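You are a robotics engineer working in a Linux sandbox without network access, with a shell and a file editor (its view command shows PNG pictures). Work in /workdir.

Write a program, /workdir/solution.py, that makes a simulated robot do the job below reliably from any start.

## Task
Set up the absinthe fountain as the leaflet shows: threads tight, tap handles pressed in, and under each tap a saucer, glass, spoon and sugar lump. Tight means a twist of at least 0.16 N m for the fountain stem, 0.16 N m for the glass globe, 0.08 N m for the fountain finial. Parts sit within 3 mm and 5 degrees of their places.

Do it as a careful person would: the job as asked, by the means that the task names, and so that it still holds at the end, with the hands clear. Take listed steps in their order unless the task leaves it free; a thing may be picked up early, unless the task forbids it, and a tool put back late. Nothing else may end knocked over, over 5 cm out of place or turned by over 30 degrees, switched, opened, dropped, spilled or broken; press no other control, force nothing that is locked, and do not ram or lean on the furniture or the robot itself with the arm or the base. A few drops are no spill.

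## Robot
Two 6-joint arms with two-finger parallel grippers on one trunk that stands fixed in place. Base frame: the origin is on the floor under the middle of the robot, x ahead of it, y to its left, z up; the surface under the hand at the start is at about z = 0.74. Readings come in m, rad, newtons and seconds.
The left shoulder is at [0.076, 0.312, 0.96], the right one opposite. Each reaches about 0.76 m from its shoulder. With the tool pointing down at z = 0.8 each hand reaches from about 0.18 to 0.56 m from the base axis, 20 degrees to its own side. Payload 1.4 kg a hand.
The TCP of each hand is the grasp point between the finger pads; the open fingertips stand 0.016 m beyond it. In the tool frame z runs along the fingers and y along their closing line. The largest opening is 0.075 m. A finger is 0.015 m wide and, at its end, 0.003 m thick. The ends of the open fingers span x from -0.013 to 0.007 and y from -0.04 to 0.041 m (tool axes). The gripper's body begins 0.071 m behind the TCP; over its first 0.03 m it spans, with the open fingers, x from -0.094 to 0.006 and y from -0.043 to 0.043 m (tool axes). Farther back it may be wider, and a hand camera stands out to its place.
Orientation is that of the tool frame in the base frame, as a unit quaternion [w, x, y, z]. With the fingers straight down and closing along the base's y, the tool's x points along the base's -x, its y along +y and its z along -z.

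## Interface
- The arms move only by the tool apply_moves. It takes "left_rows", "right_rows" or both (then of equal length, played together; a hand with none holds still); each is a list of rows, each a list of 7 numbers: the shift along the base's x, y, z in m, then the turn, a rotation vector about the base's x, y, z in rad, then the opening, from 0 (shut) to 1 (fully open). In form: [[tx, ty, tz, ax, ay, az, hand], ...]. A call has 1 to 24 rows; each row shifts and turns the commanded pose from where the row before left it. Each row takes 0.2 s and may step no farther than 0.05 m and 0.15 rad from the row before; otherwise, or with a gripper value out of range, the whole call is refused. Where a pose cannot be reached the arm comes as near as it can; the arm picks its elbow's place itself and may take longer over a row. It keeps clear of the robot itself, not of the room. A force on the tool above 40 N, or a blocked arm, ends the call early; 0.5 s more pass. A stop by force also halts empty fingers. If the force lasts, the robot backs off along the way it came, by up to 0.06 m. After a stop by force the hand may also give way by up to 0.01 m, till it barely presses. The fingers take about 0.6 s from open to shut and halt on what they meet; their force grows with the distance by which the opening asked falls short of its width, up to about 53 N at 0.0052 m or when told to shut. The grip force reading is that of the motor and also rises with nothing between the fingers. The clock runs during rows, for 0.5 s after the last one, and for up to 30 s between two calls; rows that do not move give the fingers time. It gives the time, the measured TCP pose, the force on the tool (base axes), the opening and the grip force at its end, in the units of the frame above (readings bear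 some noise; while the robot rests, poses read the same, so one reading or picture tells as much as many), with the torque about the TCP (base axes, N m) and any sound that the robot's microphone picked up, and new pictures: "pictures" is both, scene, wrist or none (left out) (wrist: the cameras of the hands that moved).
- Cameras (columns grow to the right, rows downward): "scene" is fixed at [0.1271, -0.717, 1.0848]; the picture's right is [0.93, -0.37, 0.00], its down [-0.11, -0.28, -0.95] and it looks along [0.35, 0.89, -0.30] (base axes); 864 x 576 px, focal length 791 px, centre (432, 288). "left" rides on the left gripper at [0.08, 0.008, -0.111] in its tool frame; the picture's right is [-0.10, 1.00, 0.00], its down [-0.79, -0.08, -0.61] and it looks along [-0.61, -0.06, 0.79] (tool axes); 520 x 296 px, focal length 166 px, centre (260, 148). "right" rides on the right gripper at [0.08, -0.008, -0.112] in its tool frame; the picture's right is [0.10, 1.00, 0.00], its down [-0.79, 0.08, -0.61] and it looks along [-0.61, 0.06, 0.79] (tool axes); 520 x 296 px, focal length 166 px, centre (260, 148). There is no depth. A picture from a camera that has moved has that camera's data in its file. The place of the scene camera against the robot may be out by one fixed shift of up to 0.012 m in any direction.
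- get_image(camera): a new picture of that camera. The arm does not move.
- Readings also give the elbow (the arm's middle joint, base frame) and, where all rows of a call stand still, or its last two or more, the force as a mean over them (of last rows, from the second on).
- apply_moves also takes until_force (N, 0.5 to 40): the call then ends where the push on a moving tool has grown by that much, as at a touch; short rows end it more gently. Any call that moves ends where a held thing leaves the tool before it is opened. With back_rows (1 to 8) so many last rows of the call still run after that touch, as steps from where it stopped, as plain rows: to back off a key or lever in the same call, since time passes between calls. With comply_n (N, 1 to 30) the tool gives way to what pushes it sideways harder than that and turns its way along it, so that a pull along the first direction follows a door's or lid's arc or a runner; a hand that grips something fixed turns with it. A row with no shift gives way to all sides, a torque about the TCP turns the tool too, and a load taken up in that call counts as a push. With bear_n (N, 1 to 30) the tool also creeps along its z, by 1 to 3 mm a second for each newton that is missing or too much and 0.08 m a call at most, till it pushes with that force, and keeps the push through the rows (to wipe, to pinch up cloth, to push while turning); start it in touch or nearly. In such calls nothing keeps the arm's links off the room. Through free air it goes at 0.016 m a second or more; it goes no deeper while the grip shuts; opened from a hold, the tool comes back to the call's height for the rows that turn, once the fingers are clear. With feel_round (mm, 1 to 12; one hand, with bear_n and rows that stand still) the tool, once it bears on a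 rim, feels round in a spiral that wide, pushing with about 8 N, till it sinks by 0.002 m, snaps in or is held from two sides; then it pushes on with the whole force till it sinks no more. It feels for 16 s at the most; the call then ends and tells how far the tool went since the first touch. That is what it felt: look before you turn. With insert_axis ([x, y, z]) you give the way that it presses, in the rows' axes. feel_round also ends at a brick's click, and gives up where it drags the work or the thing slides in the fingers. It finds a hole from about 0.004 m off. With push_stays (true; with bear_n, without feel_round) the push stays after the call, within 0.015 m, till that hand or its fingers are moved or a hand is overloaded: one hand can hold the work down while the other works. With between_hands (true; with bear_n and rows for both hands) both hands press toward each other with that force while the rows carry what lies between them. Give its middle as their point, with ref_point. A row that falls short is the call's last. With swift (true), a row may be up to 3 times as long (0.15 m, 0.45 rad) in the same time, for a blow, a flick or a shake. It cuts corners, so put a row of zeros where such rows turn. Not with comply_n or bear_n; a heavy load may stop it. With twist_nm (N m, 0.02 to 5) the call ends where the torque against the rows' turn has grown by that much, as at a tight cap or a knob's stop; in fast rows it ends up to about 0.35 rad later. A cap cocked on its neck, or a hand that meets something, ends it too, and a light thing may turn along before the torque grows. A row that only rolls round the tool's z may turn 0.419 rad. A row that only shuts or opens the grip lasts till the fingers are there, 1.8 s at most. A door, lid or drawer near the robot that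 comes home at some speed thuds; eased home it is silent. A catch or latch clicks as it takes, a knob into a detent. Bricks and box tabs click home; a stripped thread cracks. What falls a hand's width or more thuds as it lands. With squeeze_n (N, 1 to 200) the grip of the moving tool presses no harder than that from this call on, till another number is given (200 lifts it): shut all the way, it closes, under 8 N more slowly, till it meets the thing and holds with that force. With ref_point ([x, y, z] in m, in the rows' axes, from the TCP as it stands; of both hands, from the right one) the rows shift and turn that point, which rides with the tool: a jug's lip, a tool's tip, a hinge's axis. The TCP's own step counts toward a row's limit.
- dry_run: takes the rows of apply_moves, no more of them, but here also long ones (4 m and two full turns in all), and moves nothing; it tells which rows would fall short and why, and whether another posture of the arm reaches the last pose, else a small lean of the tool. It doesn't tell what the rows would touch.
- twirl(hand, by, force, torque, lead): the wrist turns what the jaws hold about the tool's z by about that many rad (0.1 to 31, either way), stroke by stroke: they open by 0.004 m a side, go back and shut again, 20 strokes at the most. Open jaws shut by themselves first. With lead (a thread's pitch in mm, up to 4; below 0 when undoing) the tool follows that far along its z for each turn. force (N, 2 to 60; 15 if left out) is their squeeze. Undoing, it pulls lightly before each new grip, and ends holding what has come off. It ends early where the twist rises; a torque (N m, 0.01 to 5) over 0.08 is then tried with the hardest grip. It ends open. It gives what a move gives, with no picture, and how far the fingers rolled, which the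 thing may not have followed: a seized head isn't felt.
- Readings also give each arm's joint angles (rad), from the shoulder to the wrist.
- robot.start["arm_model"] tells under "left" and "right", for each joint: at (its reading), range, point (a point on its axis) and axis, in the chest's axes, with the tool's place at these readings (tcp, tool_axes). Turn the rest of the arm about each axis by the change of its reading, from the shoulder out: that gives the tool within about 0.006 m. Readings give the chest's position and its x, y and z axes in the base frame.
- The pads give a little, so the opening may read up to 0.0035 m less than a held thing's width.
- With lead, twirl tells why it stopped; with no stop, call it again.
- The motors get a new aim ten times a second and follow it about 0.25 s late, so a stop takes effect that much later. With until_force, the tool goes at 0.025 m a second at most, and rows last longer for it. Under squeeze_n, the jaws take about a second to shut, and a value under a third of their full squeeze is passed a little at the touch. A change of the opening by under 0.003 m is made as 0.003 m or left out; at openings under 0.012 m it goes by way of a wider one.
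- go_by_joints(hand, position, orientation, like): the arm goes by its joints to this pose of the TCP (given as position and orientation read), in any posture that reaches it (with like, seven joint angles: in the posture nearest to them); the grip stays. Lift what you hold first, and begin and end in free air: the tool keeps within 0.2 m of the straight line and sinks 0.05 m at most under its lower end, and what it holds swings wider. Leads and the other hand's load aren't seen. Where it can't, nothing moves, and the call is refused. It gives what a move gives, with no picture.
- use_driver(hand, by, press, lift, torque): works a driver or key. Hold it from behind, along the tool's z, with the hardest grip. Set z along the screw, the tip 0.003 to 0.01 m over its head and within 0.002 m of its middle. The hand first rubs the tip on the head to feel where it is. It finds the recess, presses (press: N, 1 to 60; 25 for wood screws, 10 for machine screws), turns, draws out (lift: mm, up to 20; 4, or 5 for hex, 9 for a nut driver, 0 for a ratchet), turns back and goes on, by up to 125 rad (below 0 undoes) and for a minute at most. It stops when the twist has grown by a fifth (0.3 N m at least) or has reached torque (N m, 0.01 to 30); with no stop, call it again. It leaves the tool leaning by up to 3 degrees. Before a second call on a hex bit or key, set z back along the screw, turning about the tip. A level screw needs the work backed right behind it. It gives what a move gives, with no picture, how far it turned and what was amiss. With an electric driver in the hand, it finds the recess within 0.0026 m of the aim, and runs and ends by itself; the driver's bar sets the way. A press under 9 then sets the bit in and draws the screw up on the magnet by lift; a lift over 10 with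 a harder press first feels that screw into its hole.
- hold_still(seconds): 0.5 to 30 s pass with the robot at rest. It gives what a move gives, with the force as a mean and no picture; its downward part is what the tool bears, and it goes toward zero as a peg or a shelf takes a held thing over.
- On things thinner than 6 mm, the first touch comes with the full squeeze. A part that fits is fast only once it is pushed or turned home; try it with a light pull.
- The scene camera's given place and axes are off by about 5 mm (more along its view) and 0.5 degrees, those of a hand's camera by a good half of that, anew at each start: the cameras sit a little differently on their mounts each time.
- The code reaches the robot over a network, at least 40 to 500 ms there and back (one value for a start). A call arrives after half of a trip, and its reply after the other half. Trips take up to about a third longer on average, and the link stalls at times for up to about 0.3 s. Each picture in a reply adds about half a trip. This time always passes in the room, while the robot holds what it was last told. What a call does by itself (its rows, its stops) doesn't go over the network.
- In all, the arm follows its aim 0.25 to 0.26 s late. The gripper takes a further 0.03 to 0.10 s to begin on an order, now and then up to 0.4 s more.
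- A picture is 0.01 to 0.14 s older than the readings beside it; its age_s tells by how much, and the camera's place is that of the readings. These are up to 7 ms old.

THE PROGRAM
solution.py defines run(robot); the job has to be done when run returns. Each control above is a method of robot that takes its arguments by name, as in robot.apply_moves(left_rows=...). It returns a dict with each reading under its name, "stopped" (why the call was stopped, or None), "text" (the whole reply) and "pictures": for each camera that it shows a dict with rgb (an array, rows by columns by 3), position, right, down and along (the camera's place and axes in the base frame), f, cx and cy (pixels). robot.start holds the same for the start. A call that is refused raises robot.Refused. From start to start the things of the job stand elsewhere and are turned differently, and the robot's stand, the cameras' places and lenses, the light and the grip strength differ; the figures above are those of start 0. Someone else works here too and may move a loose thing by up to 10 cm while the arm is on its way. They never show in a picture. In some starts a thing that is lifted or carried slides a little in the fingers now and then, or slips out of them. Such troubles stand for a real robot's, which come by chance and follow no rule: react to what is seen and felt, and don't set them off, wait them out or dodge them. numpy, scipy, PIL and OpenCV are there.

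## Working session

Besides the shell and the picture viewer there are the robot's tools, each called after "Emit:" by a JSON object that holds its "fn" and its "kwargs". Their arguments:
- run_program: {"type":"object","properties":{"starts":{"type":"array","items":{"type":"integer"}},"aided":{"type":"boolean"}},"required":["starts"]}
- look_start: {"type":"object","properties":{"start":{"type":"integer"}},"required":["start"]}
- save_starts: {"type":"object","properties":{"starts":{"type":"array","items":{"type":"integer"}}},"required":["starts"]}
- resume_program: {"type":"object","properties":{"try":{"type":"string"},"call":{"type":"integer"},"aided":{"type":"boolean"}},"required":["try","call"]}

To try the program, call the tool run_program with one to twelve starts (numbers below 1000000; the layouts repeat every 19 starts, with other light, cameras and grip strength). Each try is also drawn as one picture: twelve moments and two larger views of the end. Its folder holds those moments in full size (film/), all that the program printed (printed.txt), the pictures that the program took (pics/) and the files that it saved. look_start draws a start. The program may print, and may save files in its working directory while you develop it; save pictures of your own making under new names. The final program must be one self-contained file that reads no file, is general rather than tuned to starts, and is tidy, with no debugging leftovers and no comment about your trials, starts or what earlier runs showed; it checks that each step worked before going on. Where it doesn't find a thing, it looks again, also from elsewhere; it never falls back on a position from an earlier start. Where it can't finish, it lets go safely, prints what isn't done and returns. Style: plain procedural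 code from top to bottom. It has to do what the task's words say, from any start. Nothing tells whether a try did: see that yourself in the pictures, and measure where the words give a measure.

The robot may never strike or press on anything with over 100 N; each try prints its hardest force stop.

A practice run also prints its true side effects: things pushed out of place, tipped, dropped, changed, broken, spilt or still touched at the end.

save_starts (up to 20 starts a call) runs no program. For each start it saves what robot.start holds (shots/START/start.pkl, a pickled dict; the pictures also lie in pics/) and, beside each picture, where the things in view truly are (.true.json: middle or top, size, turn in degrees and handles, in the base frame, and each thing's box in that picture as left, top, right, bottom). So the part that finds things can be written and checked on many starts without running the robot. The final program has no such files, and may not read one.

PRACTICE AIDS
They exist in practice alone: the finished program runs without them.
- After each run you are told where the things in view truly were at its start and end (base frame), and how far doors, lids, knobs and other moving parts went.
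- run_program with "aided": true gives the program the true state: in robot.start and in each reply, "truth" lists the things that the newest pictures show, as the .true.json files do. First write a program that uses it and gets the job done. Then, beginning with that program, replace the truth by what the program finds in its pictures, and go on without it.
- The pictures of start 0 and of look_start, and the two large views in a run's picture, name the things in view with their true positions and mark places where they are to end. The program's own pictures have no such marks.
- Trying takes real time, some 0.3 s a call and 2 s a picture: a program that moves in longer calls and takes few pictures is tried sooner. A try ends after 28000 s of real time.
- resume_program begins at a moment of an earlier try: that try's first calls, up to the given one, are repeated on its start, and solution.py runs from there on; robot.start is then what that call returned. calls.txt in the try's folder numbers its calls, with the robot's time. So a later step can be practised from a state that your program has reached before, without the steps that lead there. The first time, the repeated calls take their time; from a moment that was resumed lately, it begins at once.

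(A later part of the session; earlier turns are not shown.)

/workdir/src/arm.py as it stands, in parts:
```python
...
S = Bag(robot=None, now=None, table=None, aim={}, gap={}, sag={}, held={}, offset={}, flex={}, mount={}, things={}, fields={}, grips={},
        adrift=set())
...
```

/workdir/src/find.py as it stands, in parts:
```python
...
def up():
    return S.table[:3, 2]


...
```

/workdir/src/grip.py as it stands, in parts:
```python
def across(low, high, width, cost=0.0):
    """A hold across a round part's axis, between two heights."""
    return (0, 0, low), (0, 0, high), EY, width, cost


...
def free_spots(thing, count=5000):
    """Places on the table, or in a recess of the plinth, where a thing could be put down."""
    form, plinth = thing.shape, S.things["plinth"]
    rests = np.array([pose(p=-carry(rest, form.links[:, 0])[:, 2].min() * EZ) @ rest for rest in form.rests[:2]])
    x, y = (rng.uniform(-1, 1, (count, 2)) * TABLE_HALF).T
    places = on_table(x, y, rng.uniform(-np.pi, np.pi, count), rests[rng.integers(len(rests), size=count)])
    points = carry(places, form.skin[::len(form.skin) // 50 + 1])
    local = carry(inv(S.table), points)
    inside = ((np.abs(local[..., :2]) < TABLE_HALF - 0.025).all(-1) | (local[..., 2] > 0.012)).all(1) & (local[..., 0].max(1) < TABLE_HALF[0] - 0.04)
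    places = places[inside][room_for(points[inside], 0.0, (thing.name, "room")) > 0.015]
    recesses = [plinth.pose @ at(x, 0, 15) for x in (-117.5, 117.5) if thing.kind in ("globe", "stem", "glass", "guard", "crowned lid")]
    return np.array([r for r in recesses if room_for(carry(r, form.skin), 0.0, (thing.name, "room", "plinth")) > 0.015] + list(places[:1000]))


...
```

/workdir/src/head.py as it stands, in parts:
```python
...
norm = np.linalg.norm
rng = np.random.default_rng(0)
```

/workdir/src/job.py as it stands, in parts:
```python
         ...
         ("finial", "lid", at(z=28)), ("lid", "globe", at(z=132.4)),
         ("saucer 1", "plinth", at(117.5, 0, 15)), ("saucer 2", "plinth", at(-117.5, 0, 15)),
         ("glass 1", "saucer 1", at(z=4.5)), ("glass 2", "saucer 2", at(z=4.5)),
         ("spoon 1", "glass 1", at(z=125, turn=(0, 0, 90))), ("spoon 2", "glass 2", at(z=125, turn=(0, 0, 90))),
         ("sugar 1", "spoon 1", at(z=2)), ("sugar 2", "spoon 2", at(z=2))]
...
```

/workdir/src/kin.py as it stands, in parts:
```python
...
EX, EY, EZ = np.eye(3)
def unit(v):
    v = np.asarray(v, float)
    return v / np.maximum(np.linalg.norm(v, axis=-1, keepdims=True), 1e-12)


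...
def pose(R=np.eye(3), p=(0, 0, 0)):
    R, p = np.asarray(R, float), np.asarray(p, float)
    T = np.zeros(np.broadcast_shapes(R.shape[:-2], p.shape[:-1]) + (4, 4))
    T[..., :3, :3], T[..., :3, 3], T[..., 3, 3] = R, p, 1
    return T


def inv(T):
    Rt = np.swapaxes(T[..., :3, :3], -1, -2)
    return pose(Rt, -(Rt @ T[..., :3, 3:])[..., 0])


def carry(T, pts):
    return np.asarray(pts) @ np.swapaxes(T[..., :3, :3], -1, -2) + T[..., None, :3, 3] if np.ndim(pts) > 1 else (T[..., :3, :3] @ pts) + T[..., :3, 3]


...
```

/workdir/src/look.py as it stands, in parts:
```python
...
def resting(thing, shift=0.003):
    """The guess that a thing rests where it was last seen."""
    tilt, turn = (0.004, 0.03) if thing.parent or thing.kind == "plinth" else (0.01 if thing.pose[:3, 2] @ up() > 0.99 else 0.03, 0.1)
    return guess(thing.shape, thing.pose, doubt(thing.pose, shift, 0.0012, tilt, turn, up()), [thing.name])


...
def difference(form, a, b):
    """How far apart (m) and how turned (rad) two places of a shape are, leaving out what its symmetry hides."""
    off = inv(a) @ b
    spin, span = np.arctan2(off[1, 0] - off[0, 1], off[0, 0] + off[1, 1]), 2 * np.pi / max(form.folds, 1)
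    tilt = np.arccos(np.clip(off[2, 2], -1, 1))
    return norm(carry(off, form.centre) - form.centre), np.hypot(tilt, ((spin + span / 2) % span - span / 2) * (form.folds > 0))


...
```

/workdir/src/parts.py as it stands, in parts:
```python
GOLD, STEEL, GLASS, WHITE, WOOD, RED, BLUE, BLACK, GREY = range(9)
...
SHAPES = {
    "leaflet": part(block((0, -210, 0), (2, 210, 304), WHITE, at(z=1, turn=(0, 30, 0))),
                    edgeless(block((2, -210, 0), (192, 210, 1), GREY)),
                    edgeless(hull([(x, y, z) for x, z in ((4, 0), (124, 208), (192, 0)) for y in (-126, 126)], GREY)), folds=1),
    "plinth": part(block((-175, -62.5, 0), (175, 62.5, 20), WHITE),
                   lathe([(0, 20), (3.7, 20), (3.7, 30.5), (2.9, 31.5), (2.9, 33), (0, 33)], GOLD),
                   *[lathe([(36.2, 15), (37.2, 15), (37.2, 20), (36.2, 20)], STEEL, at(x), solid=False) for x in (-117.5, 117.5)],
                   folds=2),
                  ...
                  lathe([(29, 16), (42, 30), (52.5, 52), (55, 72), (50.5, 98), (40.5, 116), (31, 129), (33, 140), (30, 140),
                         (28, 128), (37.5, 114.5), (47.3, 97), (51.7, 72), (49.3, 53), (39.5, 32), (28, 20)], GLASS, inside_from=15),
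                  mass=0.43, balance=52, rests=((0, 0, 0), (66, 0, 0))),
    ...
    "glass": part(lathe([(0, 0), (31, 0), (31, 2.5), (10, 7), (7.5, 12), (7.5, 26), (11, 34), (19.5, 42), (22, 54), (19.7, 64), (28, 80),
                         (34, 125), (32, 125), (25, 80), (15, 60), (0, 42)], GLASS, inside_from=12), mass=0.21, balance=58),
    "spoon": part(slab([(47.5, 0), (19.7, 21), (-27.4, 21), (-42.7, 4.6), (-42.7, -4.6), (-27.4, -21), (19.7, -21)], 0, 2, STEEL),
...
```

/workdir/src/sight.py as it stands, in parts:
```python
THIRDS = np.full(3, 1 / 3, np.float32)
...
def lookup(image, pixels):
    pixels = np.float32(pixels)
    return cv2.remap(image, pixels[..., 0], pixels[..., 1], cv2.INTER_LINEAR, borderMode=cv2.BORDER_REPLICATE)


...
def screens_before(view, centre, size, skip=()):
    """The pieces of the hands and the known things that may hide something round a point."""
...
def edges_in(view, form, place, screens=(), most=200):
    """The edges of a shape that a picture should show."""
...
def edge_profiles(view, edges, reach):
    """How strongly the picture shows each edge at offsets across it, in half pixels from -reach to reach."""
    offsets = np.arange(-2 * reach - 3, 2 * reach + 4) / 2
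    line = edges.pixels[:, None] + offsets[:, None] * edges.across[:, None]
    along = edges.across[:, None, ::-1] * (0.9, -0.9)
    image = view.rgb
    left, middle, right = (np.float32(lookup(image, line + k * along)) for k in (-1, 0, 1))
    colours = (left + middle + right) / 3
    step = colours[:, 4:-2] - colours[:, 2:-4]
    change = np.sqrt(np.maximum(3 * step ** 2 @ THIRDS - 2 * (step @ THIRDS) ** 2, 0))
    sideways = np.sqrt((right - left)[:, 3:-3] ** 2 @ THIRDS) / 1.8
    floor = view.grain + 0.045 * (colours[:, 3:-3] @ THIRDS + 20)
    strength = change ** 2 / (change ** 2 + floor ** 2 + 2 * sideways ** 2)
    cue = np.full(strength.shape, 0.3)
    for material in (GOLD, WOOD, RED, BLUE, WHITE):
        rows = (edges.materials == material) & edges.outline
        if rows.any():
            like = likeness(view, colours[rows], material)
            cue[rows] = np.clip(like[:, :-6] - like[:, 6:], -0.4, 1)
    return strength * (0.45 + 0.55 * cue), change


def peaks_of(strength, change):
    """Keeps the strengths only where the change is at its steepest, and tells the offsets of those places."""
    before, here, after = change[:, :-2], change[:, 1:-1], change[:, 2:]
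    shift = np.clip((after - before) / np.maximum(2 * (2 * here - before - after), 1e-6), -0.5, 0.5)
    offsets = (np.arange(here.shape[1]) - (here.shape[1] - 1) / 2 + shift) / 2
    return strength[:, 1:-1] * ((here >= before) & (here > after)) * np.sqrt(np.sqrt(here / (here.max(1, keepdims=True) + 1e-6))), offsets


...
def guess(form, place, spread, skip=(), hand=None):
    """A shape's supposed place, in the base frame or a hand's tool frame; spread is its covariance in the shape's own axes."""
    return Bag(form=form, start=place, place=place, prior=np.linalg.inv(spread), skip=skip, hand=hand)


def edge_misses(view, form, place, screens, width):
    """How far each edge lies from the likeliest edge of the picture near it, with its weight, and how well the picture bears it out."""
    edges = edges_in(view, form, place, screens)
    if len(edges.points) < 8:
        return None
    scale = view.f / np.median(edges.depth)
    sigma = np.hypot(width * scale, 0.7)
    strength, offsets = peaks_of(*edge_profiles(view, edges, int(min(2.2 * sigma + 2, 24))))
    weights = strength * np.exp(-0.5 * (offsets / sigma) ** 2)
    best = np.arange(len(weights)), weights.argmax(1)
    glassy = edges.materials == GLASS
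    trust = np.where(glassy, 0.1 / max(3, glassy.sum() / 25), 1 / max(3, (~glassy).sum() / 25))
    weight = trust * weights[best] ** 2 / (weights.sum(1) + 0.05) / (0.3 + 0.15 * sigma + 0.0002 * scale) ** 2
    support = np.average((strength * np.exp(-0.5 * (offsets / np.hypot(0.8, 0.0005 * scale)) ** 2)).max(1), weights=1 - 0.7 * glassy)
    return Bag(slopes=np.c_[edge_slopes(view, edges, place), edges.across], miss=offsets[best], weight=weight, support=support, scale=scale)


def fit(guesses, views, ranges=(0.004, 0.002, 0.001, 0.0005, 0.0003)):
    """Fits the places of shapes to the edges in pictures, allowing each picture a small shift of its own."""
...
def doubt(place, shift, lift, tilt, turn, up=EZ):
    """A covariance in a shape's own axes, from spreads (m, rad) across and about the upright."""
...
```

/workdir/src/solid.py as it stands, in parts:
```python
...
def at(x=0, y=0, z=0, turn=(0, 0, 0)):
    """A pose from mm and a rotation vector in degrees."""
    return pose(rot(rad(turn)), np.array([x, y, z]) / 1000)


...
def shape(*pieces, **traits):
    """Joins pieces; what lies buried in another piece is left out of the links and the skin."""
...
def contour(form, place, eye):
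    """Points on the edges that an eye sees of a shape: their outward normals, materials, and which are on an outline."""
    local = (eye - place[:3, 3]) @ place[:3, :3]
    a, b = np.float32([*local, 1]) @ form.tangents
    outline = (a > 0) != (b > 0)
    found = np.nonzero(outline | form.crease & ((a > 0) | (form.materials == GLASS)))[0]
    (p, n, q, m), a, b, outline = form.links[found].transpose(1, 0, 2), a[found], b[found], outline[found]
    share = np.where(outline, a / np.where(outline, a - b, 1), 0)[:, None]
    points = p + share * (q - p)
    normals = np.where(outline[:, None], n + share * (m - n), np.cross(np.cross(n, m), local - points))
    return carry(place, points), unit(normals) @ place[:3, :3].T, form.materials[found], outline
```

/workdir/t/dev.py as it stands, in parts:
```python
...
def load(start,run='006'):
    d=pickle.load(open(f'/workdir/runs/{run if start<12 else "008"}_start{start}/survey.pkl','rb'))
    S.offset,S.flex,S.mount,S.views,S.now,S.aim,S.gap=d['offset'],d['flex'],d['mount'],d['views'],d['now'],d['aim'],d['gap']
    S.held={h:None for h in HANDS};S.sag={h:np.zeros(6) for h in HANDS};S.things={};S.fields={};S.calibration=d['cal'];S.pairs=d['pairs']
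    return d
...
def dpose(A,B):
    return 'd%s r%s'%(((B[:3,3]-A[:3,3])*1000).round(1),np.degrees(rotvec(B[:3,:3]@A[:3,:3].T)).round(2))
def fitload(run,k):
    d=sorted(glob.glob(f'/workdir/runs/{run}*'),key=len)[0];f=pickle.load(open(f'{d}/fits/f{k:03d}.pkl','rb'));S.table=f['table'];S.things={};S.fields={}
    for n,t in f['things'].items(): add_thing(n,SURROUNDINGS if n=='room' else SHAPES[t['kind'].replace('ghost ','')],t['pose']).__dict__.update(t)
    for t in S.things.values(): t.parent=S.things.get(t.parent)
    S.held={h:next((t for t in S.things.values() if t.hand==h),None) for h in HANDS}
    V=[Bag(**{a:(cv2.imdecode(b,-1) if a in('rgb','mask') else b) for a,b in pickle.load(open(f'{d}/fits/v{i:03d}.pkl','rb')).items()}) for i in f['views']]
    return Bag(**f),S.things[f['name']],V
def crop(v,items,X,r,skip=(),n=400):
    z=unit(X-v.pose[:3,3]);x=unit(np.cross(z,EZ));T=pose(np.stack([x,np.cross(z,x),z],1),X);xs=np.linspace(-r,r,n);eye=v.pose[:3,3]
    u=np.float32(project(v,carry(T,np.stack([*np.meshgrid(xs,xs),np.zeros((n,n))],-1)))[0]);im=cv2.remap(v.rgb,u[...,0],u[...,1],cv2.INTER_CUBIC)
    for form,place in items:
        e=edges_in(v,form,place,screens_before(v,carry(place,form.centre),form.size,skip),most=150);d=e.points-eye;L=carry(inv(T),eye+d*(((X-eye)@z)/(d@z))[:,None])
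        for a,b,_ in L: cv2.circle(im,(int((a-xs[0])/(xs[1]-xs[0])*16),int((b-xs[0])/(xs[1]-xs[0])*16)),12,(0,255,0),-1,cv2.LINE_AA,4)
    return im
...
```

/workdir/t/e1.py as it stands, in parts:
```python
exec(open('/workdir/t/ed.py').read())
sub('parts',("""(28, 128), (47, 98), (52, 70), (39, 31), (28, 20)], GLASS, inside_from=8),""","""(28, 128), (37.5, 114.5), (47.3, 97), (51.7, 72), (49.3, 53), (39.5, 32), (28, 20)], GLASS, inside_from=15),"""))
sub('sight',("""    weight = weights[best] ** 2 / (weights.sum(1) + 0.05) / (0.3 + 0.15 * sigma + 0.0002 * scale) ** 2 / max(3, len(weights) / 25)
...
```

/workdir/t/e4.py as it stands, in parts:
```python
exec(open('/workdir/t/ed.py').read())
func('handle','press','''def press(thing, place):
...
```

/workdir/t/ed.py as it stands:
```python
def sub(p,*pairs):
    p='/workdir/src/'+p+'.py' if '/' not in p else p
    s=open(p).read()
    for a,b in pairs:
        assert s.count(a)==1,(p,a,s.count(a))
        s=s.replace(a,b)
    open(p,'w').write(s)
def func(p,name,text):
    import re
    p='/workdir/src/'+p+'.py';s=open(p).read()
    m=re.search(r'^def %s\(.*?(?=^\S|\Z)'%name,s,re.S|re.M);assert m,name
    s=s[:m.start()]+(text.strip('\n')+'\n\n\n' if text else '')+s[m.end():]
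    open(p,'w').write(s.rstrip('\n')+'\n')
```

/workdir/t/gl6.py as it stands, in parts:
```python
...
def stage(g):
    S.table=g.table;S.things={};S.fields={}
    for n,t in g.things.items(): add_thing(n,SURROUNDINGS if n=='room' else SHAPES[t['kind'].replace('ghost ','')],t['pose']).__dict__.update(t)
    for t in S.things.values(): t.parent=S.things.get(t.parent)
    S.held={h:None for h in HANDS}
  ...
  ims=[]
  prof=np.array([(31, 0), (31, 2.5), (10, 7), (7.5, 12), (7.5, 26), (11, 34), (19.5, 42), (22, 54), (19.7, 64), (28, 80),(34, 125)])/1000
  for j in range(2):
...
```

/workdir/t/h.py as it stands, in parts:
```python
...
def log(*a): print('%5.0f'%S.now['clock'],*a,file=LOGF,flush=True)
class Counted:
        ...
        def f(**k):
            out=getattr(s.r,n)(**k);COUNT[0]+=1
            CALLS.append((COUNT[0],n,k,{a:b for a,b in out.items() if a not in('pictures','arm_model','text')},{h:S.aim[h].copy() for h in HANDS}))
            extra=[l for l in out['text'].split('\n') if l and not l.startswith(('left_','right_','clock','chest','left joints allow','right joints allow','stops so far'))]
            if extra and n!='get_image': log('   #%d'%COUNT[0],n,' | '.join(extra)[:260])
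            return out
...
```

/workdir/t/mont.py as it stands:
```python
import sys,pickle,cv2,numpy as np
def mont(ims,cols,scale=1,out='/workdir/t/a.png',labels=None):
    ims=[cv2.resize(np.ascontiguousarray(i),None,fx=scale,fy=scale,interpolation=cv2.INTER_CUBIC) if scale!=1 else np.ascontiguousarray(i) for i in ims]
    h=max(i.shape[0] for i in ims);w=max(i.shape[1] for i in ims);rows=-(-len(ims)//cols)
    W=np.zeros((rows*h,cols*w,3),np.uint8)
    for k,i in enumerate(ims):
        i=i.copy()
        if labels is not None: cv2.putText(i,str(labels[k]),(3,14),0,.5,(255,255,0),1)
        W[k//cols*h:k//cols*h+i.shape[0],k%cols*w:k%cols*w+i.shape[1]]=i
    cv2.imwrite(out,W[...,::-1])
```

View /workdir/t/a.png

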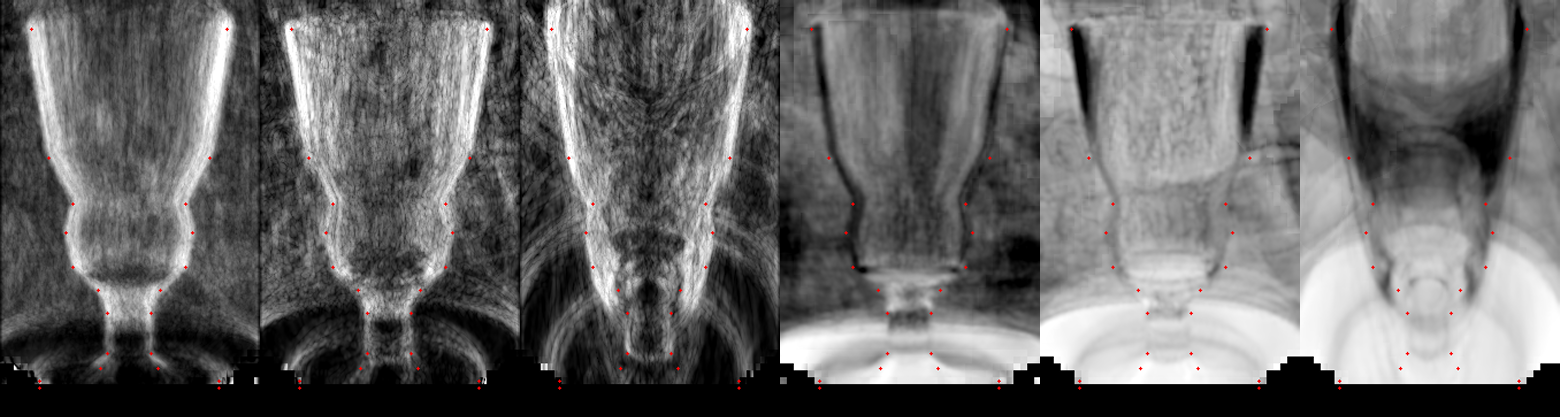

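```bash
cd /workdir; cat > t/gl7.py <<'E'
__name__='x'
exec(open('t/gl6.py').read())
ds=np.arange(-14,14.01,.25)/1000
R=[]
for gi,g in enumerate(D):
    stage(g);form=SHAPES['glass']
    for vi,v in enumerate(g.views):
        scr=screens_before(v,carry(g.true,form.centre),.09,[g.name]);e=edges_in(v,form,g.true,scr,most=300)
        L=carry(inv(g.true),e.points);eye=carry(inv(g.true),v.pose[:3,3]);u=unit(eye*(1,1,0));w=np.cross(EZ,u);el=np.degrees(np.arctan2(eye[2]-.06,norm(eye[:2])))
        if len(L)<10: continue
        line=e.pixels[:,None]+(ds*v.f/e.depth[:,None])[...,None]*e.across[:,None];al=e.across[:,None,::-1]*(.9,-.9)
        a,b,c=(np.float32(lookup(v.rgb,line+k*al)) for k in(-1,0,1));col=(a+b+c)/3
        h=e.across[:,None]*.5;st=sum(np.float32(lookup(v.rgb,line+k*al+h))-np.float32(lookup(v.rgb,line+k*al-h)) for k in(-1,0,1))/3
        ch=np.sqrt(st**2@THIRDS);side=np.sqrt((c-a)**2@THIRDS)/1.8;fl=v.grain+.045*(col@THIRDS+20)
        E=ch**2/(ch**2+fl**2+2*side**2)
        N=e.normals@g.true[:3,:3]
        R.append(Bag(g=gi,v=vi,own=vi<g.own,el=el,dist=np.median(e.depth),E=E,light=col@THIRDS,L=L,N=N,w=w,u=u,outline=e.outline))
pickle.dump(R,open('t/gl7.pkl','wb'))
np.set_printoptions(precision=0,linewidth=250)
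print('d',ds[28:85:2]*1000)
for lo,hi in((-1,1),(1,3),(3,12),(12,30),(30,45),(45,66),(66,95),(95,124),(124,126)):
    A=np.concatenate([r.E[(r.L[:,2]*1000>=lo)&(r.L[:,2]*1000<hi)&r.outline] for r in R if r.dist<.25]);print(lo,hi,len(A),(A.mean(0)[28:85:2]*100).astype(int) if len(A) else '')
for lo,hi in((-1,1),(1,3),(60,66),(124,126)):
    A=np.concatenate([r.E[(r.L[:,2]*1000>=lo)&(r.L[:,2]*1000<hi)&~r.outline] for r in R if r.dist<.25]);print('crease',lo,hi,len(A),(A.mean(0)[28:85:2]*100).astype(int) if len(A) else '')
E
python3 t/gl7.py
```

```text
d [-7. -6. -6. -6. -5. -4. -4. -4. -3. -2. -2. -2. -1. -0.  0.  0.  1.  2.  2.  2.  3.  4.  4.  4.  5.  6.  6.  6.  7.]
-1 1 538 [ 4  4  4  6  9 13 19 22 29 36 40 42 42 46 46 44 45 46 46 44 42 39 36 33 32 33 33 32 33]
1 3 2373 [17 18 18 19 20 20 21 22 23 23 24 25 28 33 38 41 40 39 40 42 43 41 36 31 25 20 17 15 14]
3 12 966 [11 11 11 12 12 14 16 18 18 19 19 20 21 22 24 28 33 37 37 35 31 28 26 26 26 24 23 22 21]
12 30 1010 [16 15 14 15 16 19 19 20 21 24 26 28 30 31 30 27 23 18 13 11  9  9  8  9  8  8  8  8  8]
30 45 1107 [23 25 25 27 30 29 31 32 36 39 43 44 45 45 40 33 26 21 17 15 14 13 13 13 13 12 11 11 10]
45 66 1704 [30 31 33 34 36 38 41 42 42 44 46 48 49 48 44 37 31 26 23 20 20 19 19 19 18 16 15 15 15]
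66 95 1612 [40 43 45 49 51 53 54 56 56 56 56 57 55 52 45 38 30 24 21 18 16 16 15 14 15 14 14 14 14]
95 124 1066 [42 43 44 45 48 52 55 58 61 63 63 65 64 68 69 63 57 47 37 28 22 18 16 17 16 17 16 16 16]
124 126 1890 [16 16 16 16 15 15 14 14 15 16 17 19 23 28 34 43 51 53 52 46 35 27 22 20 18 17 16 15 14]
crease -1 1 1172 [25 32 39 43 43 39 37 39 42 42 38 31 25 23 23 23 23 23 22 22 22 21 19 19 18 17 18 16 16]
crease 1 3 1204 [31 33 35 38 39 42 44 45 47 48 49 50 52 49 48 45 43 38 31 25 19 14  9  7  7  7  7  7  7]
crease 60 66 3508 [18 19 19 20 20 20 20 20 20 19 19 18 19 19 19 19 18 18 17 18 18 17 18 19 19 19 18 18 18]
crease 124 126 2063 [18 17 17 17 18 18 17 17 17 16 17 17 18 19 21 23 24 23 21 18 16 14 14 13 12 12 11 12 12]
```

```bash
cd /workdir; cat > t/gl8.py <<'E'
__name__='x'
exec(open('t/gl6.py').read())
R=pickle.load(open('t/gl7.pkl','rb'));ds=np.arange(-14,14.01,.25)
def filt(E,kind):
    g=lambda s,o=0:np.exp(-.5*((ds[36:77]-o)/s)**2)/np.exp(-.5*((ds[36:77]-o)/s)**2).sum()
    k={'step':g(1.2,-.8)-g(1.2,2.2),'step2':g(.8,-.4)-g(1.,2.),'wide':g(1.6,-1.5)-g(1.4,2.5),'peak':g(.7,-.3)-g(3,0)}.get(kind)
    if k is not None: return ndimage.correlate1d(E,k,axis=1,mode='nearest')
    inner=ndimage.correlate1d(E,g(.7,-.3),axis=1,mode='nearest');outer=ndimage.correlate1d(E,g(1.,2.4),axis=1,mode='nearest')
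    if kind=='prod': return inner*(1-outer)**2-0
    if kind=='ratio': return (inner-outer)/(inner+outer+.3)
    if kind=='log': return np.log((inner+.1)/(outer+.1))
def score(r,F,shifts,sel):
    off=np.clip(r.L[:,2]-.08,0,1)/.045*1.0
    d=shifts@r.N[sel].T+off[sel];i=np.clip(np.rint((d+14)*4).astype(int),0,len(ds)-1)
    return F[sel][np.arange(sel.sum()),i].sum(-1)
sh=np.arange(-6,6.01,.1)
for kind in('step','step2','wide','peak','prod','ratio','log'):
  for name,(lo,hi) in dict(all=(10,126),low=(10,70),high=(66,126)).items():
    err=[]
    for r in R:
        sel=r.outline&(r.L[:,2]*1000>lo)&(r.L[:,2]*1000<hi)
        if r.dist>.25 or min((r.N[sel]@r.w>.5).sum(),(r.N[sel]@r.w<-.5).sum())<8: continue
        s=score(r,filt(r.E,kind),sh[:,None]*r.w,sel);err.append((sh[s.argmax()],r.own,r.el))
    err=np.array(err);e=np.abs(err[:,0])
    print(kind,name,len(e),'med %.2f p90 %.2f max %.1f'%(np.median(e),np.percentile(e,90),e.max()),'own p90 %.2f'%np.percentile(e[err[:,1]>0],90),'steep p90 %.2f'%np.percentile(e[err[:,2]>30],90))
E
python3 t/gl8.py
```

```text
step all 90 med 0.70 p90 1.51 max 4.9 own p90 1.70 steep p90 1.50
step low 90 med 0.80 p90 1.61 max 4.7 own p90 2.02 steep p90 1.54
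step high 69 med 0.80 p90 1.92 max 5.0 own p90 1.91 steep p90 1.66
step2 all 90 med 0.70 p90 1.60 max 5.0 own p90 1.76 steep p90 1.42
step2 low 90 med 0.80 p90 1.61 max 4.7 own p90 2.18 steep p90 1.58
step2 high 69 med 0.80 p90 2.00 max 5.2 own p90 1.97 steep p90 1.76
wide all 90 med 0.75 p90 1.61 max 4.7 own p90 1.96 steep p90 1.62
wide low 90 med 0.80 p90 1.91 max 4.7 own p90 2.10 steep p90 2.10
wide high 69 med 0.90 p90 1.92 max 4.9 own p90 1.85 steep p90 1.74
peak all 90 med 0.70 p90 1.80 max 5.0 own p90 1.86 steep p90 1.46
peak low 90 med 0.70 p90 1.71 max 6.0 own p90 2.26 steep p90 1.58
peak high 69 med 0.70 p90 2.10 max 6.0 own p90 1.97 steep p90 1.62
prod all 90 med 0.65 p90 1.70 max 4.9 own p90 1.80 steep p90 1.46
prod low 90 med 0.65 p90 1.61 max 4.7 own p90 2.14 steep p90 1.58
prod high 69 med 0.80 p90 1.92 max 5.2 own p90 1.87 steep p90 1.20
ratio all 90 med 0.70 p90 1.61 max 4.7 own p90 1.88 steep p90 1.46
ratio low 90 med 0.75 p90 1.70 max 4.7 own p90 2.28 steep p90 1.70
ratio high 69 med 0.80 p90 2.12 max 4.9 own p90 1.77 steep p90 1.82
log all 90 med 0.70 p90 1.61 max 4.7 own p90 1.88 steep p90 1.22
log low 90 med 0.75 p90 1.70 max 4.7 own p90 2.28 steep p90 1.70
log high 69 med 0.70 p90 2.04 max 4.9 own p90 1.77 steep p90 1.74
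```

```bash
cd /workdir; cp -r src src_bak38; cat > t/gl9.py <<'E'
__name__='x'
exec(open('t/gl6.py').read())
def bench(show=False,starts=((0,0),)):
    out={'own':[],'glance':[],'absent':[],'off8':[]};sup={k:[] for k in out}
    for g in D:
        stage(g);form=SHAPES['glass'];sau=S.things['saucer'+g.name[-2:]];sau.pose=g.saucer
        for key,V in(('own',g.views[:g.own]),('glance',g.views[g.own:]),('off8',g.views[:g.own])):
            P=pose(S.table[:3,:3],carry(g.saucer,np.array([0,0,.0045]))+(np.array([.012,.01,0]) if key=='off8' else 0))
            a=guess(form,P,doubt(P,.003,.001,.004,.08,up()),[g.name]);b=resting(sau,.001)
            fit([a,b],V,(.004,.002,.001,.0005,.0003));e=(a.place[:3,3]-b.place[:3,3])-(g.true[:3,3]-g.saucer[:3,3]);out[key].append(e*1000);sup[key].append(a.support)
            if show and key!='off8': print(g.run,g.name,key,(e*1000).round(1),'sd',(np.sqrt(np.diag(a.spread))[3:]*1000).round(1),(a.each*100).astype(int))
    for k in('own','glance'):
        e=np.array(out[k]);n=norm(e[:,:2],axis=1);print(k,'mean',e.mean(0).round(2),'sd',e.std(0).round(2),'med %.2f max %.2f'%(np.median(n),n.max()),'sup',np.percentile(sup[k],[0,10,50]).round(2))
    print('displaced sup',np.percentile(sup['off8'],[50,90,100]).round(2))
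bench(len(sys.argv)>1)
E
python3 t/gl9.py
python3 - <<'E'
exec(open('/workdir/t/ed.py').read())
sub('solid',("form.crease & ((a > 0) | (form.materials == GLASS)))","form.crease & (a > 0) & (form.materials != GLASS))"))
sub('parts',("(34, 125), (32, 125), (25, 80), (15, 60), (0, 42)], GLASS, inside_from=12)","(35, 125), (33, 125), (25, 80), (15, 60), (0, 42)], GLASS, inside_from=13)"),
 ("GLASS, inside_from=15)","GLASS, inside_from=8)"))
sub('sight',("def peaks_of(",'''def glass_profiles(edges, rows, strength, scale):
    """Glass shows as a band of many edges that ends at its outline; this tells how well it ends at each offset, along a stretch of the outline."""
    spread, inward, outward = np.hypot([2000 * scale * size for size in (1e-6, 0.6e-6, 2.2e-6)], (0.8, 0, 2))
    smooth = ndimage.gaussian_filter1d(strength[rows], spread, mode="nearest")
    inner, outer = (ndimage.shift(smooth, (0, shift), order=1, mode="nearest") for shift in (inward, -outward))
    points, across = edges.points[rows], edges.across[rows]
    near = np.exp(-0.5 * (norm(points - points[:, None], axis=2) / 0.01) ** 2) * np.maximum(across @ across.T, 0) ** 8
    return np.maximum(near @ (inner - outer) / (near.sum(1, keepdims=True) + 1), 0) * 2


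def peaks_of('''),
('''    strength, offsets = peaks_of(*edge_profiles(view, edges, int(min(2.2 * sigma + 2, 24))))
''','''    glassy = edges.materials == GLASS
    strength, change = edge_profiles(view, edges, int(min(2.2 * sigma + 2, 24) + 0.004 * scale * glassy.any()))
    if glassy.any():
        strength[glassy] = change[glassy] = glass_profiles(edges, glassy, strength, scale)
    strength, offsets = peaks_of(strength, change)
'''),
('''    glassy = edges.materials == GLASS
    trust = np.where(glassy, 0.1 /''','''    trust = np.where(glassy, 0.6 /'''))
E
python3 t/gl9.py 1
```

```text
own mean [1.08 0.07 0.28] sd [1.17 1.34 0.3 ] med 1.78 max 3.43 sup [0.18 0.18 0.22]
glance mean [0.57 0.03 0.32] sd [0.9  0.74 0.24] med 0.99 max 3.07 sup [0.16 0.17 0.23]
displaced sup [0.15 0.2  0.21]
038_start3 glass 1 own [-0.2 -0.3  1.6] sd [1.  1.1 0.7] [12 21]
038_start3 glass 1 glance [-0.4  0.   0.7] sd [0.6 0.6 0.5] [16 19  9 25 25]
038_start3 glass 2 own [0.3 0.2 0.9] sd [1.2 1.  0.7] [12 29]
038_start3 glass 2 glance [0.3 0.2 1.6] sd [0.6 0.5 0.5] [11  9 10 15 17]
038_start5 glass 1 own [1.  0.5 2. ] sd [1.  1.1 0.6] [10 23]
038_start5 glass 1 glance [-0.8  0.2  0.9] sd [0.7 0.7 0.6] [14 20 13 17 16]
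038_start5 glass 2 own [-0.6 -0.3  0.5] sd [1.1 1.  0.7] [ 7 23]
038_start5 glass 2 glance [ 0.3 -0.4  1.2] sd [0.6 0.5 0.5] [12 15 13 15 10]
038_start7 glass 1 own [-1.   1.1  2. ] sd [0.9 1.  0.7] [13 20]
038_start7 glass 1 glance [-0.1  0.3  0.8] sd [0.8 0.6 0.6] [11 18 16 17 22]
038_start7 glass 2 own [ 0.3 -1.2  1.9] sd [1.  1.1 0.7] [11 16]
038_start7 glass 2 glance [-0.7  0.1  1.1] sd [0.6 0.6 0.5] [10 21  9 16 11]
038_start13 glass 1 own [-0.6 -0.2  1.9] sd [1.1 1.  0.7] [18  9]
038_start13 glass 1 glance [-0.8  0.2  2. ] sd [0.6 0.5 0.4] [17 24 16 24 27]
038_start13 glass 2 own [-0.2 -0.2  0.3] sd [0.8 0.9 0.7] [12 21]
038_start13 glass 2 glance [-0.7  0.6  1.6] sd [0.6 0.6 0.4] [19 28 25 12 20]
038_start15 glass 1 own [-0.4  0.5  1.5] sd [1.1 0.9 0.7] [15 12]
038_start15 glass 1 glance [-0.2  0.6  0.9] sd [0.7 0.6 0.6] [14 23 17 18  8]
038_start15 glass 2 own [1.8 0.3 1.2] sd [1.4 0.8 0.8] [18 13]
038_start15 glass 2 glance [1.  0.1 1.9] sd [0.5 0.5 0.3] [14 17 20 16 15]
038_start17 glass 1 own [0.1 0.8 1.6] sd [1.  0.9 0.6] [15 21]
038_start17 glass 1 glance [-0.4  1.   1.9] sd [0.6 0.6 0.5] [13 17 22 14 17]
038_start17 glass 2 own [0.9 1.3 2.1] sd [0.9 0.9 0.7] [26 18]
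038_start17 glass 2 glance [ 0.7 -0.2  1.6] sd [0.5 0.5 0.4] [11 21 15  9 12]
038_start18 glass 1 own [0.8 1.1 0.7] sd [0.7 0.9 0.8] [16 20]
038_start18 glass 1 glance [ 0.8 -0.1  1.7] sd [0.5 0.6 0.4] [18 19 19 17 15]
038_start18 glass 2 own [ 2.7 -0.4  1.5] sd [1.2 1.  0.7] [10 20]
038_start18 glass 2 glance [ 1.6 -0.4  1.8] sd [0.5 0.6 0.5] [21 18 10 11 18]
037_start5 glass 1 own [-0.7  0.8  1.7] sd [0.8 1.1 0.6] [11 14]
037_start5 glass 1 glance [-0.6  0.   1.8] sd [0.9 0.8 0.6] [12 15  7 12]
037_start11 glass 1 own [-0.1 -0.1  1.9] sd [0.9 0.9 0.6] [19 20]
037_start11 glass 1 glance [-0.6  0.2  1.8] sd [0.8 0.7 0.6] [15 18 17 13]
037_start11 glass 2 own [ 1.3 -1.6  0.4] sd [1.2 1.  0.7] [15 22]
037_start11 glass 2 glance [-0.7 -0.6  1.2] sd [0.6 0.6 0.5] [10 17 13 12]
own mean [0.32 0.13 1.4 ] sd [0.96 0.76 0.58] med 1.06 max 2.72 sup [0.13 0.14 0.17]
glance mean [-0.08  0.11  1.44] sd [0.71 0.39 0.43] med 0.77 max 1.64 sup [0.12 0.13 0.17]
displaced sup [0.06 0.11 0.14]
```

```bash
cd /workdir; python3 - <<'E'
exec(open('/workdir/t/ed.py').read())
sub('parts',("(7.5, 12), (7.5, 26), (11, 34), (19.5, 42), (22, 54), (19.7, 64), (28, 80),","(7.5, 12), (7.5, 27), (11, 35), (19.5, 43), (22, 55), (19.7, 65), (28, 81),"),("(35, 125), (33, 125)","(35, 126), (33, 126)"))
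sub('job',('"glass 1", at(z=125','"glass 1", at(z=126'),('"glass 2", at(z=125','"glass 2", at(z=126'),("at(117.5, 0, 15)), (\"saucer 2\", \"plinth\", at(-117.5","at(118, 0, 15)), (\"saucer 2\", \"plinth\", at(-118"))
sub('parts',("for x in (-117.5, 117.5)]","for x in (-118, 118)]"));sub('grip',("for x in (-117.5, 117.5)","for x in (-118, 118)"))
func('sight','glass_profiles','''def glass_profiles(edges, rows, strength, scale):
    """Glass shows as a band of many edges that ends at its outline; this tells how well it ends at each offset, along a stretch of the outline."""
    spread, inward, outward = np.hypot(0.002 * scale * np.array(GP[:3]), (0.8, 0, 2))
    smooth = ndimage.gaussian_filter1d(strength[rows], spread, mode="nearest")
    inner, outer = (ndimage.shift(smooth, (0, shift), order=1, mode="nearest") for shift in (inward, -outward))
    points, across = edges.points[rows], edges.across[rows]
    near = np.exp(-0.5 * (norm(points - points[:, None], axis=2) / GP[3]) ** 2) * np.maximum(across @ across.T, 0) ** GP[4]
    return np.maximum(near @ (inner - GP[5] * outer) / (near.sum(1, keepdims=True) + 1), 0) * GP[6]
''')
E
sed -i 's/^bench(len.*/for GP in eval(sys.argv[1]): print(GP);bench()/' t/gl9.py
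python3 t/gl9.py "[(1,.6,2.2,.01,8,1,2),(1,.6,2.2,.02,4,1,3),(.7,.3,1.8,.02,4,1,3),(.7,.3,1.8,.02,4,1.3,4),(.7,.3,1.8,.04,2,1.2,4),(.5,.1,1.5,.02,4,1.2,4)]"
```

```text
(1, 0.6, 2.2, 0.01, 8, 1, 2)
own mean [0.32 0.16 1.11] sd [0.79 0.8  0.6 ] med 0.95 max 2.43 sup [0.11 0.14 0.17]
glance mean [-0.09  0.13  0.74] sd [0.76 0.38 0.4 ] med 0.84 max 1.68 sup [0.13 0.14 0.16]
displaced sup [0.06 0.11 0.12]
(1, 0.6, 2.2, 0.02, 4, 1, 3)
own mean [0.28 0.22 1.51] sd [0.83 0.87 0.72] med 1.06 max 2.36 sup [0.16 0.2  0.25]
glance mean [-0.15  0.12  0.87] sd [0.79 0.39 0.47] med 0.91 max 1.52 sup [0.19 0.2  0.25]
displaced sup [0.1  0.17 0.2 ]
(0.7, 0.3, 1.8, 0.02, 4, 1, 3)
own mean [0.22 0.21 1.43] sd [0.89 0.81 0.69] med 1.13 max 2.24 sup [0.2  0.22 0.26]
glance mean [-0.14  0.1   0.84] sd [0.78 0.38 0.45] med 0.87 max 1.51 sup [0.21 0.22 0.26]
displaced sup [0.11 0.17 0.22]
(0.7, 0.3, 1.8, 0.02, 4, 1.3, 4)
own mean [0.13 0.23 1.54] sd [0.84 0.92 0.69] med 1.04 max 2.47 sup [0.19 0.22 0.25]
glance mean [-0.18  0.13  0.81] sd [0.77 0.39 0.45] med 0.85 max 1.30 sup [0.18 0.2  0.24]
displaced sup [0.1  0.16 0.24]
(0.7, 0.3, 1.8, 0.04, 2, 1.2, 4)
own mean [0.33 0.15 1.54] sd [1.16 0.89 0.81] med 0.97 max 3.33 sup [0.19 0.21 0.25]
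glance mean [-0.22  0.11  0.83] sd [0.73 0.35 0.46] med 0.83 max 1.21 sup [0.16 0.19 0.25]
displaced sup [0.08 0.14 0.25]
(0.5, 0.1, 1.5, 0.02, 4, 1.2, 4)
own mean [0.18 0.21 1.51] sd [0.92 0.84 0.68] med 1.01 max 2.36 sup [0.23 0.24 0.28]
glance mean [-0.14  0.12  0.86] sd [0.79 0.37 0.47] med 0.88 max 1.49 sup [0.2  0.24 0.29]
displaced sup [0.11 0.17 0.26]
```

```bash
cd /workdir; python3 - <<'E'
exec(open('/workdir/t/ed.py').read())
func('sight','glass_profiles','''def glass_profiles(edges, rows, strength, scale):
    """Glass shows as a band of many edges that stops at its outline; tells how clearly it stops at each offset, along a stretch of outline."""
    spread, inward, outward = np.hypot(0.002 * scale * np.array([0.7, 0.3, 1.8]), (0.8, 0, 2))
    smooth = ndimage.gaussian_filter1d(strength[rows], spread, mode="nearest")
    inner, outer = (ndimage.shift(smooth, (0, shift), order=1, mode="nearest") for shift in (inward, -outward))
    points, across = edges.points[rows], edges.across[rows]
    near = np.exp(-0.5 * (norm(points - points[:, None], axis=2) / 0.015) ** 2) * np.maximum(across @ across.T, 0) ** 4
    return 3.6 * np.maximum(near @ (inner - 1.2 * outer) / (near.sum(1, keepdims=True) + 1), 0)
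''')
sub('sight',("            cue[rows] = np.clip(like[:, :-6] - like[:, 6:], -0.4, 1)\n","            cue[rows] = np.clip(like[:, :-6] - like[:, 6:], 0.3 if material == WHITE else -0.4, 1)\n"))
E
cat > t/r1.py <<'E'
exec(open('t/dev.py').read())
import re,collections
kinds=sys.argv[2].split(',');out=collections.defaultdict(list)
for d in sorted(sum((glob.glob('runs/%s*'%r) for r in sys.argv[1].split(',')),[])):
    if not os.path.exists(d+'/log.txt'): continue
    for k,what,name in re.findall(r'\[(\d+)\] (place|hold|align|inspect) (\w+)',open(d+'/log.txt').read()):
        if name not in kinds: continue
        try: f,th,V=fitload(os.path.basename(d),int(k))
        except Exception as e: continue
        if len(out[name,what])>int(sys.argv[3]): continue
        a=guess(th.shape,f.start,np.linalg.inv(f.prior),[th.name],f.hand);fit([a],V)
        P=f.place@at(*(np.r_[rng.normal(size=2),0]/1.2*25));b=guess(th.shape,P,np.linalg.inv(f.prior),[th.name],f.hand);fit([b],V)
        out[name,what].append((a.support,b.support,difference(th.shape,a.place,f.place)[0]*1000,os.path.basename(d),k,difference(th.shape,b.place,f.place)[0]*1000))
for key,v in out.items():
    s=np.array([x[:3] for x in v]);w=np.array([x[1] for x in v if x[5]>6]);print(key,len(v),'sup',np.percentile(s[:,0],[0,10,50]).round(2),'wrong',np.percentile(w,[50,90,100]).round(2),'moved',np.percentile(s[:,2],[50,90,100]).round(1),min(v)[3:5])
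E
python3 t/r1.py 028,029,030,031,032,036,038 globe,glass,sugar,saucer 40
```

```text
('globe', 'place') 9 sup [0.   0.   0.29] wrong [0.02 0.2  0.27] moved [3.2 4.3 5. ] ('030_start3', '0')
('globe', 'hold') 2 sup [0.34 0.35 0.4 ] wrong [0.11 0.13 0.14] moved [2.1 3.5 3.8] ('029_start3', '20')
('globe', 'align') 6 sup [0.24 0.24 0.29] wrong [0.12 0.22 0.28] moved [1.3 2.7 2.7] ('032_start3', '7')
('globe', 'inspect') 3 sup [0.33 0.34 0.4 ] wrong [0.07 0.11 0.12] moved [1.5 4.2 4.8] ('032_start3', '15')
('saucer', 'place') 41 sup [0.27 0.3  0.41] wrong [0.1  0.17 0.28] moved [0.1 0.2 1.5] ('038_start1', '2')
('saucer', 'hold') 41 sup [0.13 0.31 0.39] wrong [0.13 0.21 0.3 ] moved [0.2 1.  1.5] ('038_start1', '3')
('saucer', 'align') 41 sup [0.22 0.29 0.38] wrong [0.14 0.23 0.26] moved [0.6 1.2 2.7] ('038_start15', '86')
('saucer', 'inspect') 41 sup [0.34 0.36 0.41] wrong [0.14 0.24 0.28] moved [0.3 0.9 1.4] ('036_start5', '13')
('glass', 'place') 41 sup [0.17 0.19 0.29] wrong [0.09 0.16 0.33] moved [2.9 4.7 5.5] ('036_start3', '57')
('glass', 'hold') 34 sup [0.23 0.29 0.37] wrong [0.07 0.22 0.42] moved [1.1 2.4 3.6] ('038_start13', '51')
('glass', 'align') 41 sup [0.22 0.28 0.33] wrong [0.08 0.14 0.15] moved [1.4 2.2 3.4] ('038_start13', '52')
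('glass', 'inspect') 41 sup [0.22 0.23 0.29] wrong [0.09 0.13 0.18] moved [1.4 2.1 3.9] ('038_start3', '81')
('sugar', 'place') 41 sup [0.25 0.43 0.51] wrong [0.09 0.25 0.3 ] moved [0.1 0.3 2.5] ('036_start5', '119')
('sugar', 'hold') 38 sup [0.29 0.37 0.5 ] wrong [0.11 0.28 0.54] moved [0.1 0.6 3.2] ('038_start5', '167')
('sugar', 'align') 30 sup [0.37 0.42 0.53] wrong [0.17 0.26 0.33] moved [0.2 0.6 1.5] ('038_start18', '129')
('sugar', 'inspect') 15 sup [0.44 0.47 0.53] wrong [0.22 0.26 0.29] moved [0.5 0.9 1.4] ('038_start5', '160')
```

```bash
cd /workdir; cat > t/r2.py <<'E'
exec(open('t/dev.py').read())
import re
ims=[];rows=[];ds=np.arange(-6,6.01,.5)/1000
for d in sorted(sum((glob.glob('runs/%s*'%r) for r in '029,030,031,032,033'.split(',')),[])):
    for k,what,name in re.findall(r'\[(\d+)\] (place|hold|align|inspect) (\w+)',open(d+'/log.txt').read()):
        if name!='globe': continue
        f,th,V=fitload(os.path.basename(d),int(k))
        a=guess(th.shape,f.start,np.linalg.inv(f.prior),[th.name],f.hand);fit([a],V);print(os.path.basename(d),k,what,dpose(f.place,a.place),a.each.round(2))
        v=V[-1];P=a.frames[-1]@a.place;ims.append(crop(v,[(th.shape,P)],carry(P,th.shape.centre),.09,[th.name],300))
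        for v,F in zip(V,a.frames):
            P=F@a.place;e=edges_in(v,th.shape,P,screens_before(v,carry(P,th.shape.centre),.1,[th.name]),300)
            if len(e.points)<10 or a.support<.2: continue
            line=e.pixels[:,None]+(ds*v.f/e.depth[:,None])[...,None]*e.across[:,None];h=e.across[:,None]*.5
            st=np.float32(lookup(v.rgb,line+h))-np.float32(lookup(v.rgb,line-h));ch=np.sqrt(st**2@THIRDS);fl=v.grain+.045*(np.float32(lookup(v.rgb,line))@THIRDS+20)
            rows.append(np.c_[carry(inv(P),e.points)[:,2]*1000,ch**2/(ch**2+fl**2)][e.materials==GLASS])
A=np.concatenate(rows)
for lo,hi in((16,30),(30,50),(50,75),(75,100),(100,118),(118,130),(130,139),(139,141)):
    m=(A[:,0]>=lo)&(A[:,0]<hi);print(lo,hi,m.sum(),(A[m,1:].mean(0)*100).astype(int))
mont(ims[:18],6,.8,'t/a.png')
E
python3 t/r2.py | cut -c1-150
```

```text
029_start3 17 place d[ 1.5  1.6 -0.3] r[-0.08  0.04 -0.05] [0.28]
029_start3 18 place d[-2.1  1.6  1. ] r[-0.23 -0.14 -0.17] [0.24 0.34]
029_start3 19 place d[-4.7  1.1  0.3] r[-0.29 -0.02 -0.18] [0.2  0.32 0.28]
029_start3 20 hold d[ 0.9 -0.9 -3.3] r[ 0.09 -0.24 -0.15] [0.34]
029_start3 21 hold d[ 0.  -0.2  0. ] r[-0.11 -0.12  0.18] [0.53 0.4 ]
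029_start3 22 align d[ 0.  -0.1  0.4] r[-0.09  0.    0.16] [0.52 0.41]
029_start3 26 align d[ 0.2 -0.1 -0.4] r[-0.12 -0.45  0.21] [0.54 0.4 ]
029_start3 30 place d[-0.  0.  0.] r[ 0. -0.  0.] [0.]
029_start3 31 place d[-4.  -0.7  0. ] r[ 0.   -0.06  0.  ] [0.   0.35]
029_start3 32 place d[-2.7 -1.4 -0.5] r[ 0.02 -0.06  0.01] [0.   0.16 0.45]
030_start3 0 place d[0. 0. 0.] r[0. 0. 0.] [0.]
030_start3 1 place d[-2.6 -1.9  0. ] r[ 0.02 -0.04  0.01] [0.   0.29]
030_start3 2 place d[-3.4 -1.7  0.1] r[ 0.06 -0.07  0.01] [0.   0.32 0.67]
030_start3 3 inspect d[-0.9 -1.8  1. ] r[ 1.4  -1.85  0.01] [0.45]
031_start3 53 align d[-0.2 -2.5  0.1] r[ 0.04 -0.04  0.01] [0.   0.31]
031_start3 57 align d[ 0.3 -0.6 -0.6] r[ 0.    0.03 -0.  ] [0.12 0.32]
031_start3 61 inspect d[ 0.1 -0.3  0.2] r[0.07 0.   0.01] [0.44 0.37]
032_start3 7 align d[-1.8 -1.9 -0.3] r[ 0.04 -0.04  0.01] [0.   0.24]
032_start3 11 align d[-0.6 -1.2 -0.7] r[ 0.01 -0.01  0.  ] [0.25 0.25]
032_start3 15 inspect d[-0.9 -1.  -0.2] r[ 0.04 -0.02  0.01] [0.48 0.21]
16 30 86 [56 63 68 68 71 67 69 70 70 75 77 75 80 81 78 75 71 67 64 55 46 36 31 28 25]
30 50 160 [51 54 56 58 60 64 63 65 66 71 69 71 72 71 70 68 63 59 52 50 46 39 33 28 21]
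50 75 272 [50 53 54 55 59 55 61 60 61 62 65 71 72 69 59 53 53 49 45 37 32 27 23 25 23]
75 100 310 [59 55 55 55 58 57 57 61 67 72 77 77 75 68 57 44 39 36 30 27 25 25 23 24 23]
100 118 285 [57 53 49 54 64 72 76 80 80 79 74 65 52 41 33 27 25 22 18 16 12 12 13 13 14]
118 130 282 [49 45 40 41 47 51 55 58 60 61 60 60 58 57 53 52 51 46 43 41 38 37 33 32 30]
130 139 114 [43 45 47 49 49 48 52 56 64 64 66 65 67 72 68 61 55 44 39 38 35 29 24 24 21]
139 141 774 [30 32 34 35 35 36 38 43 47 50 53 58 59 51 42 33 27 26 26 25 23 22 21 21 19]
```

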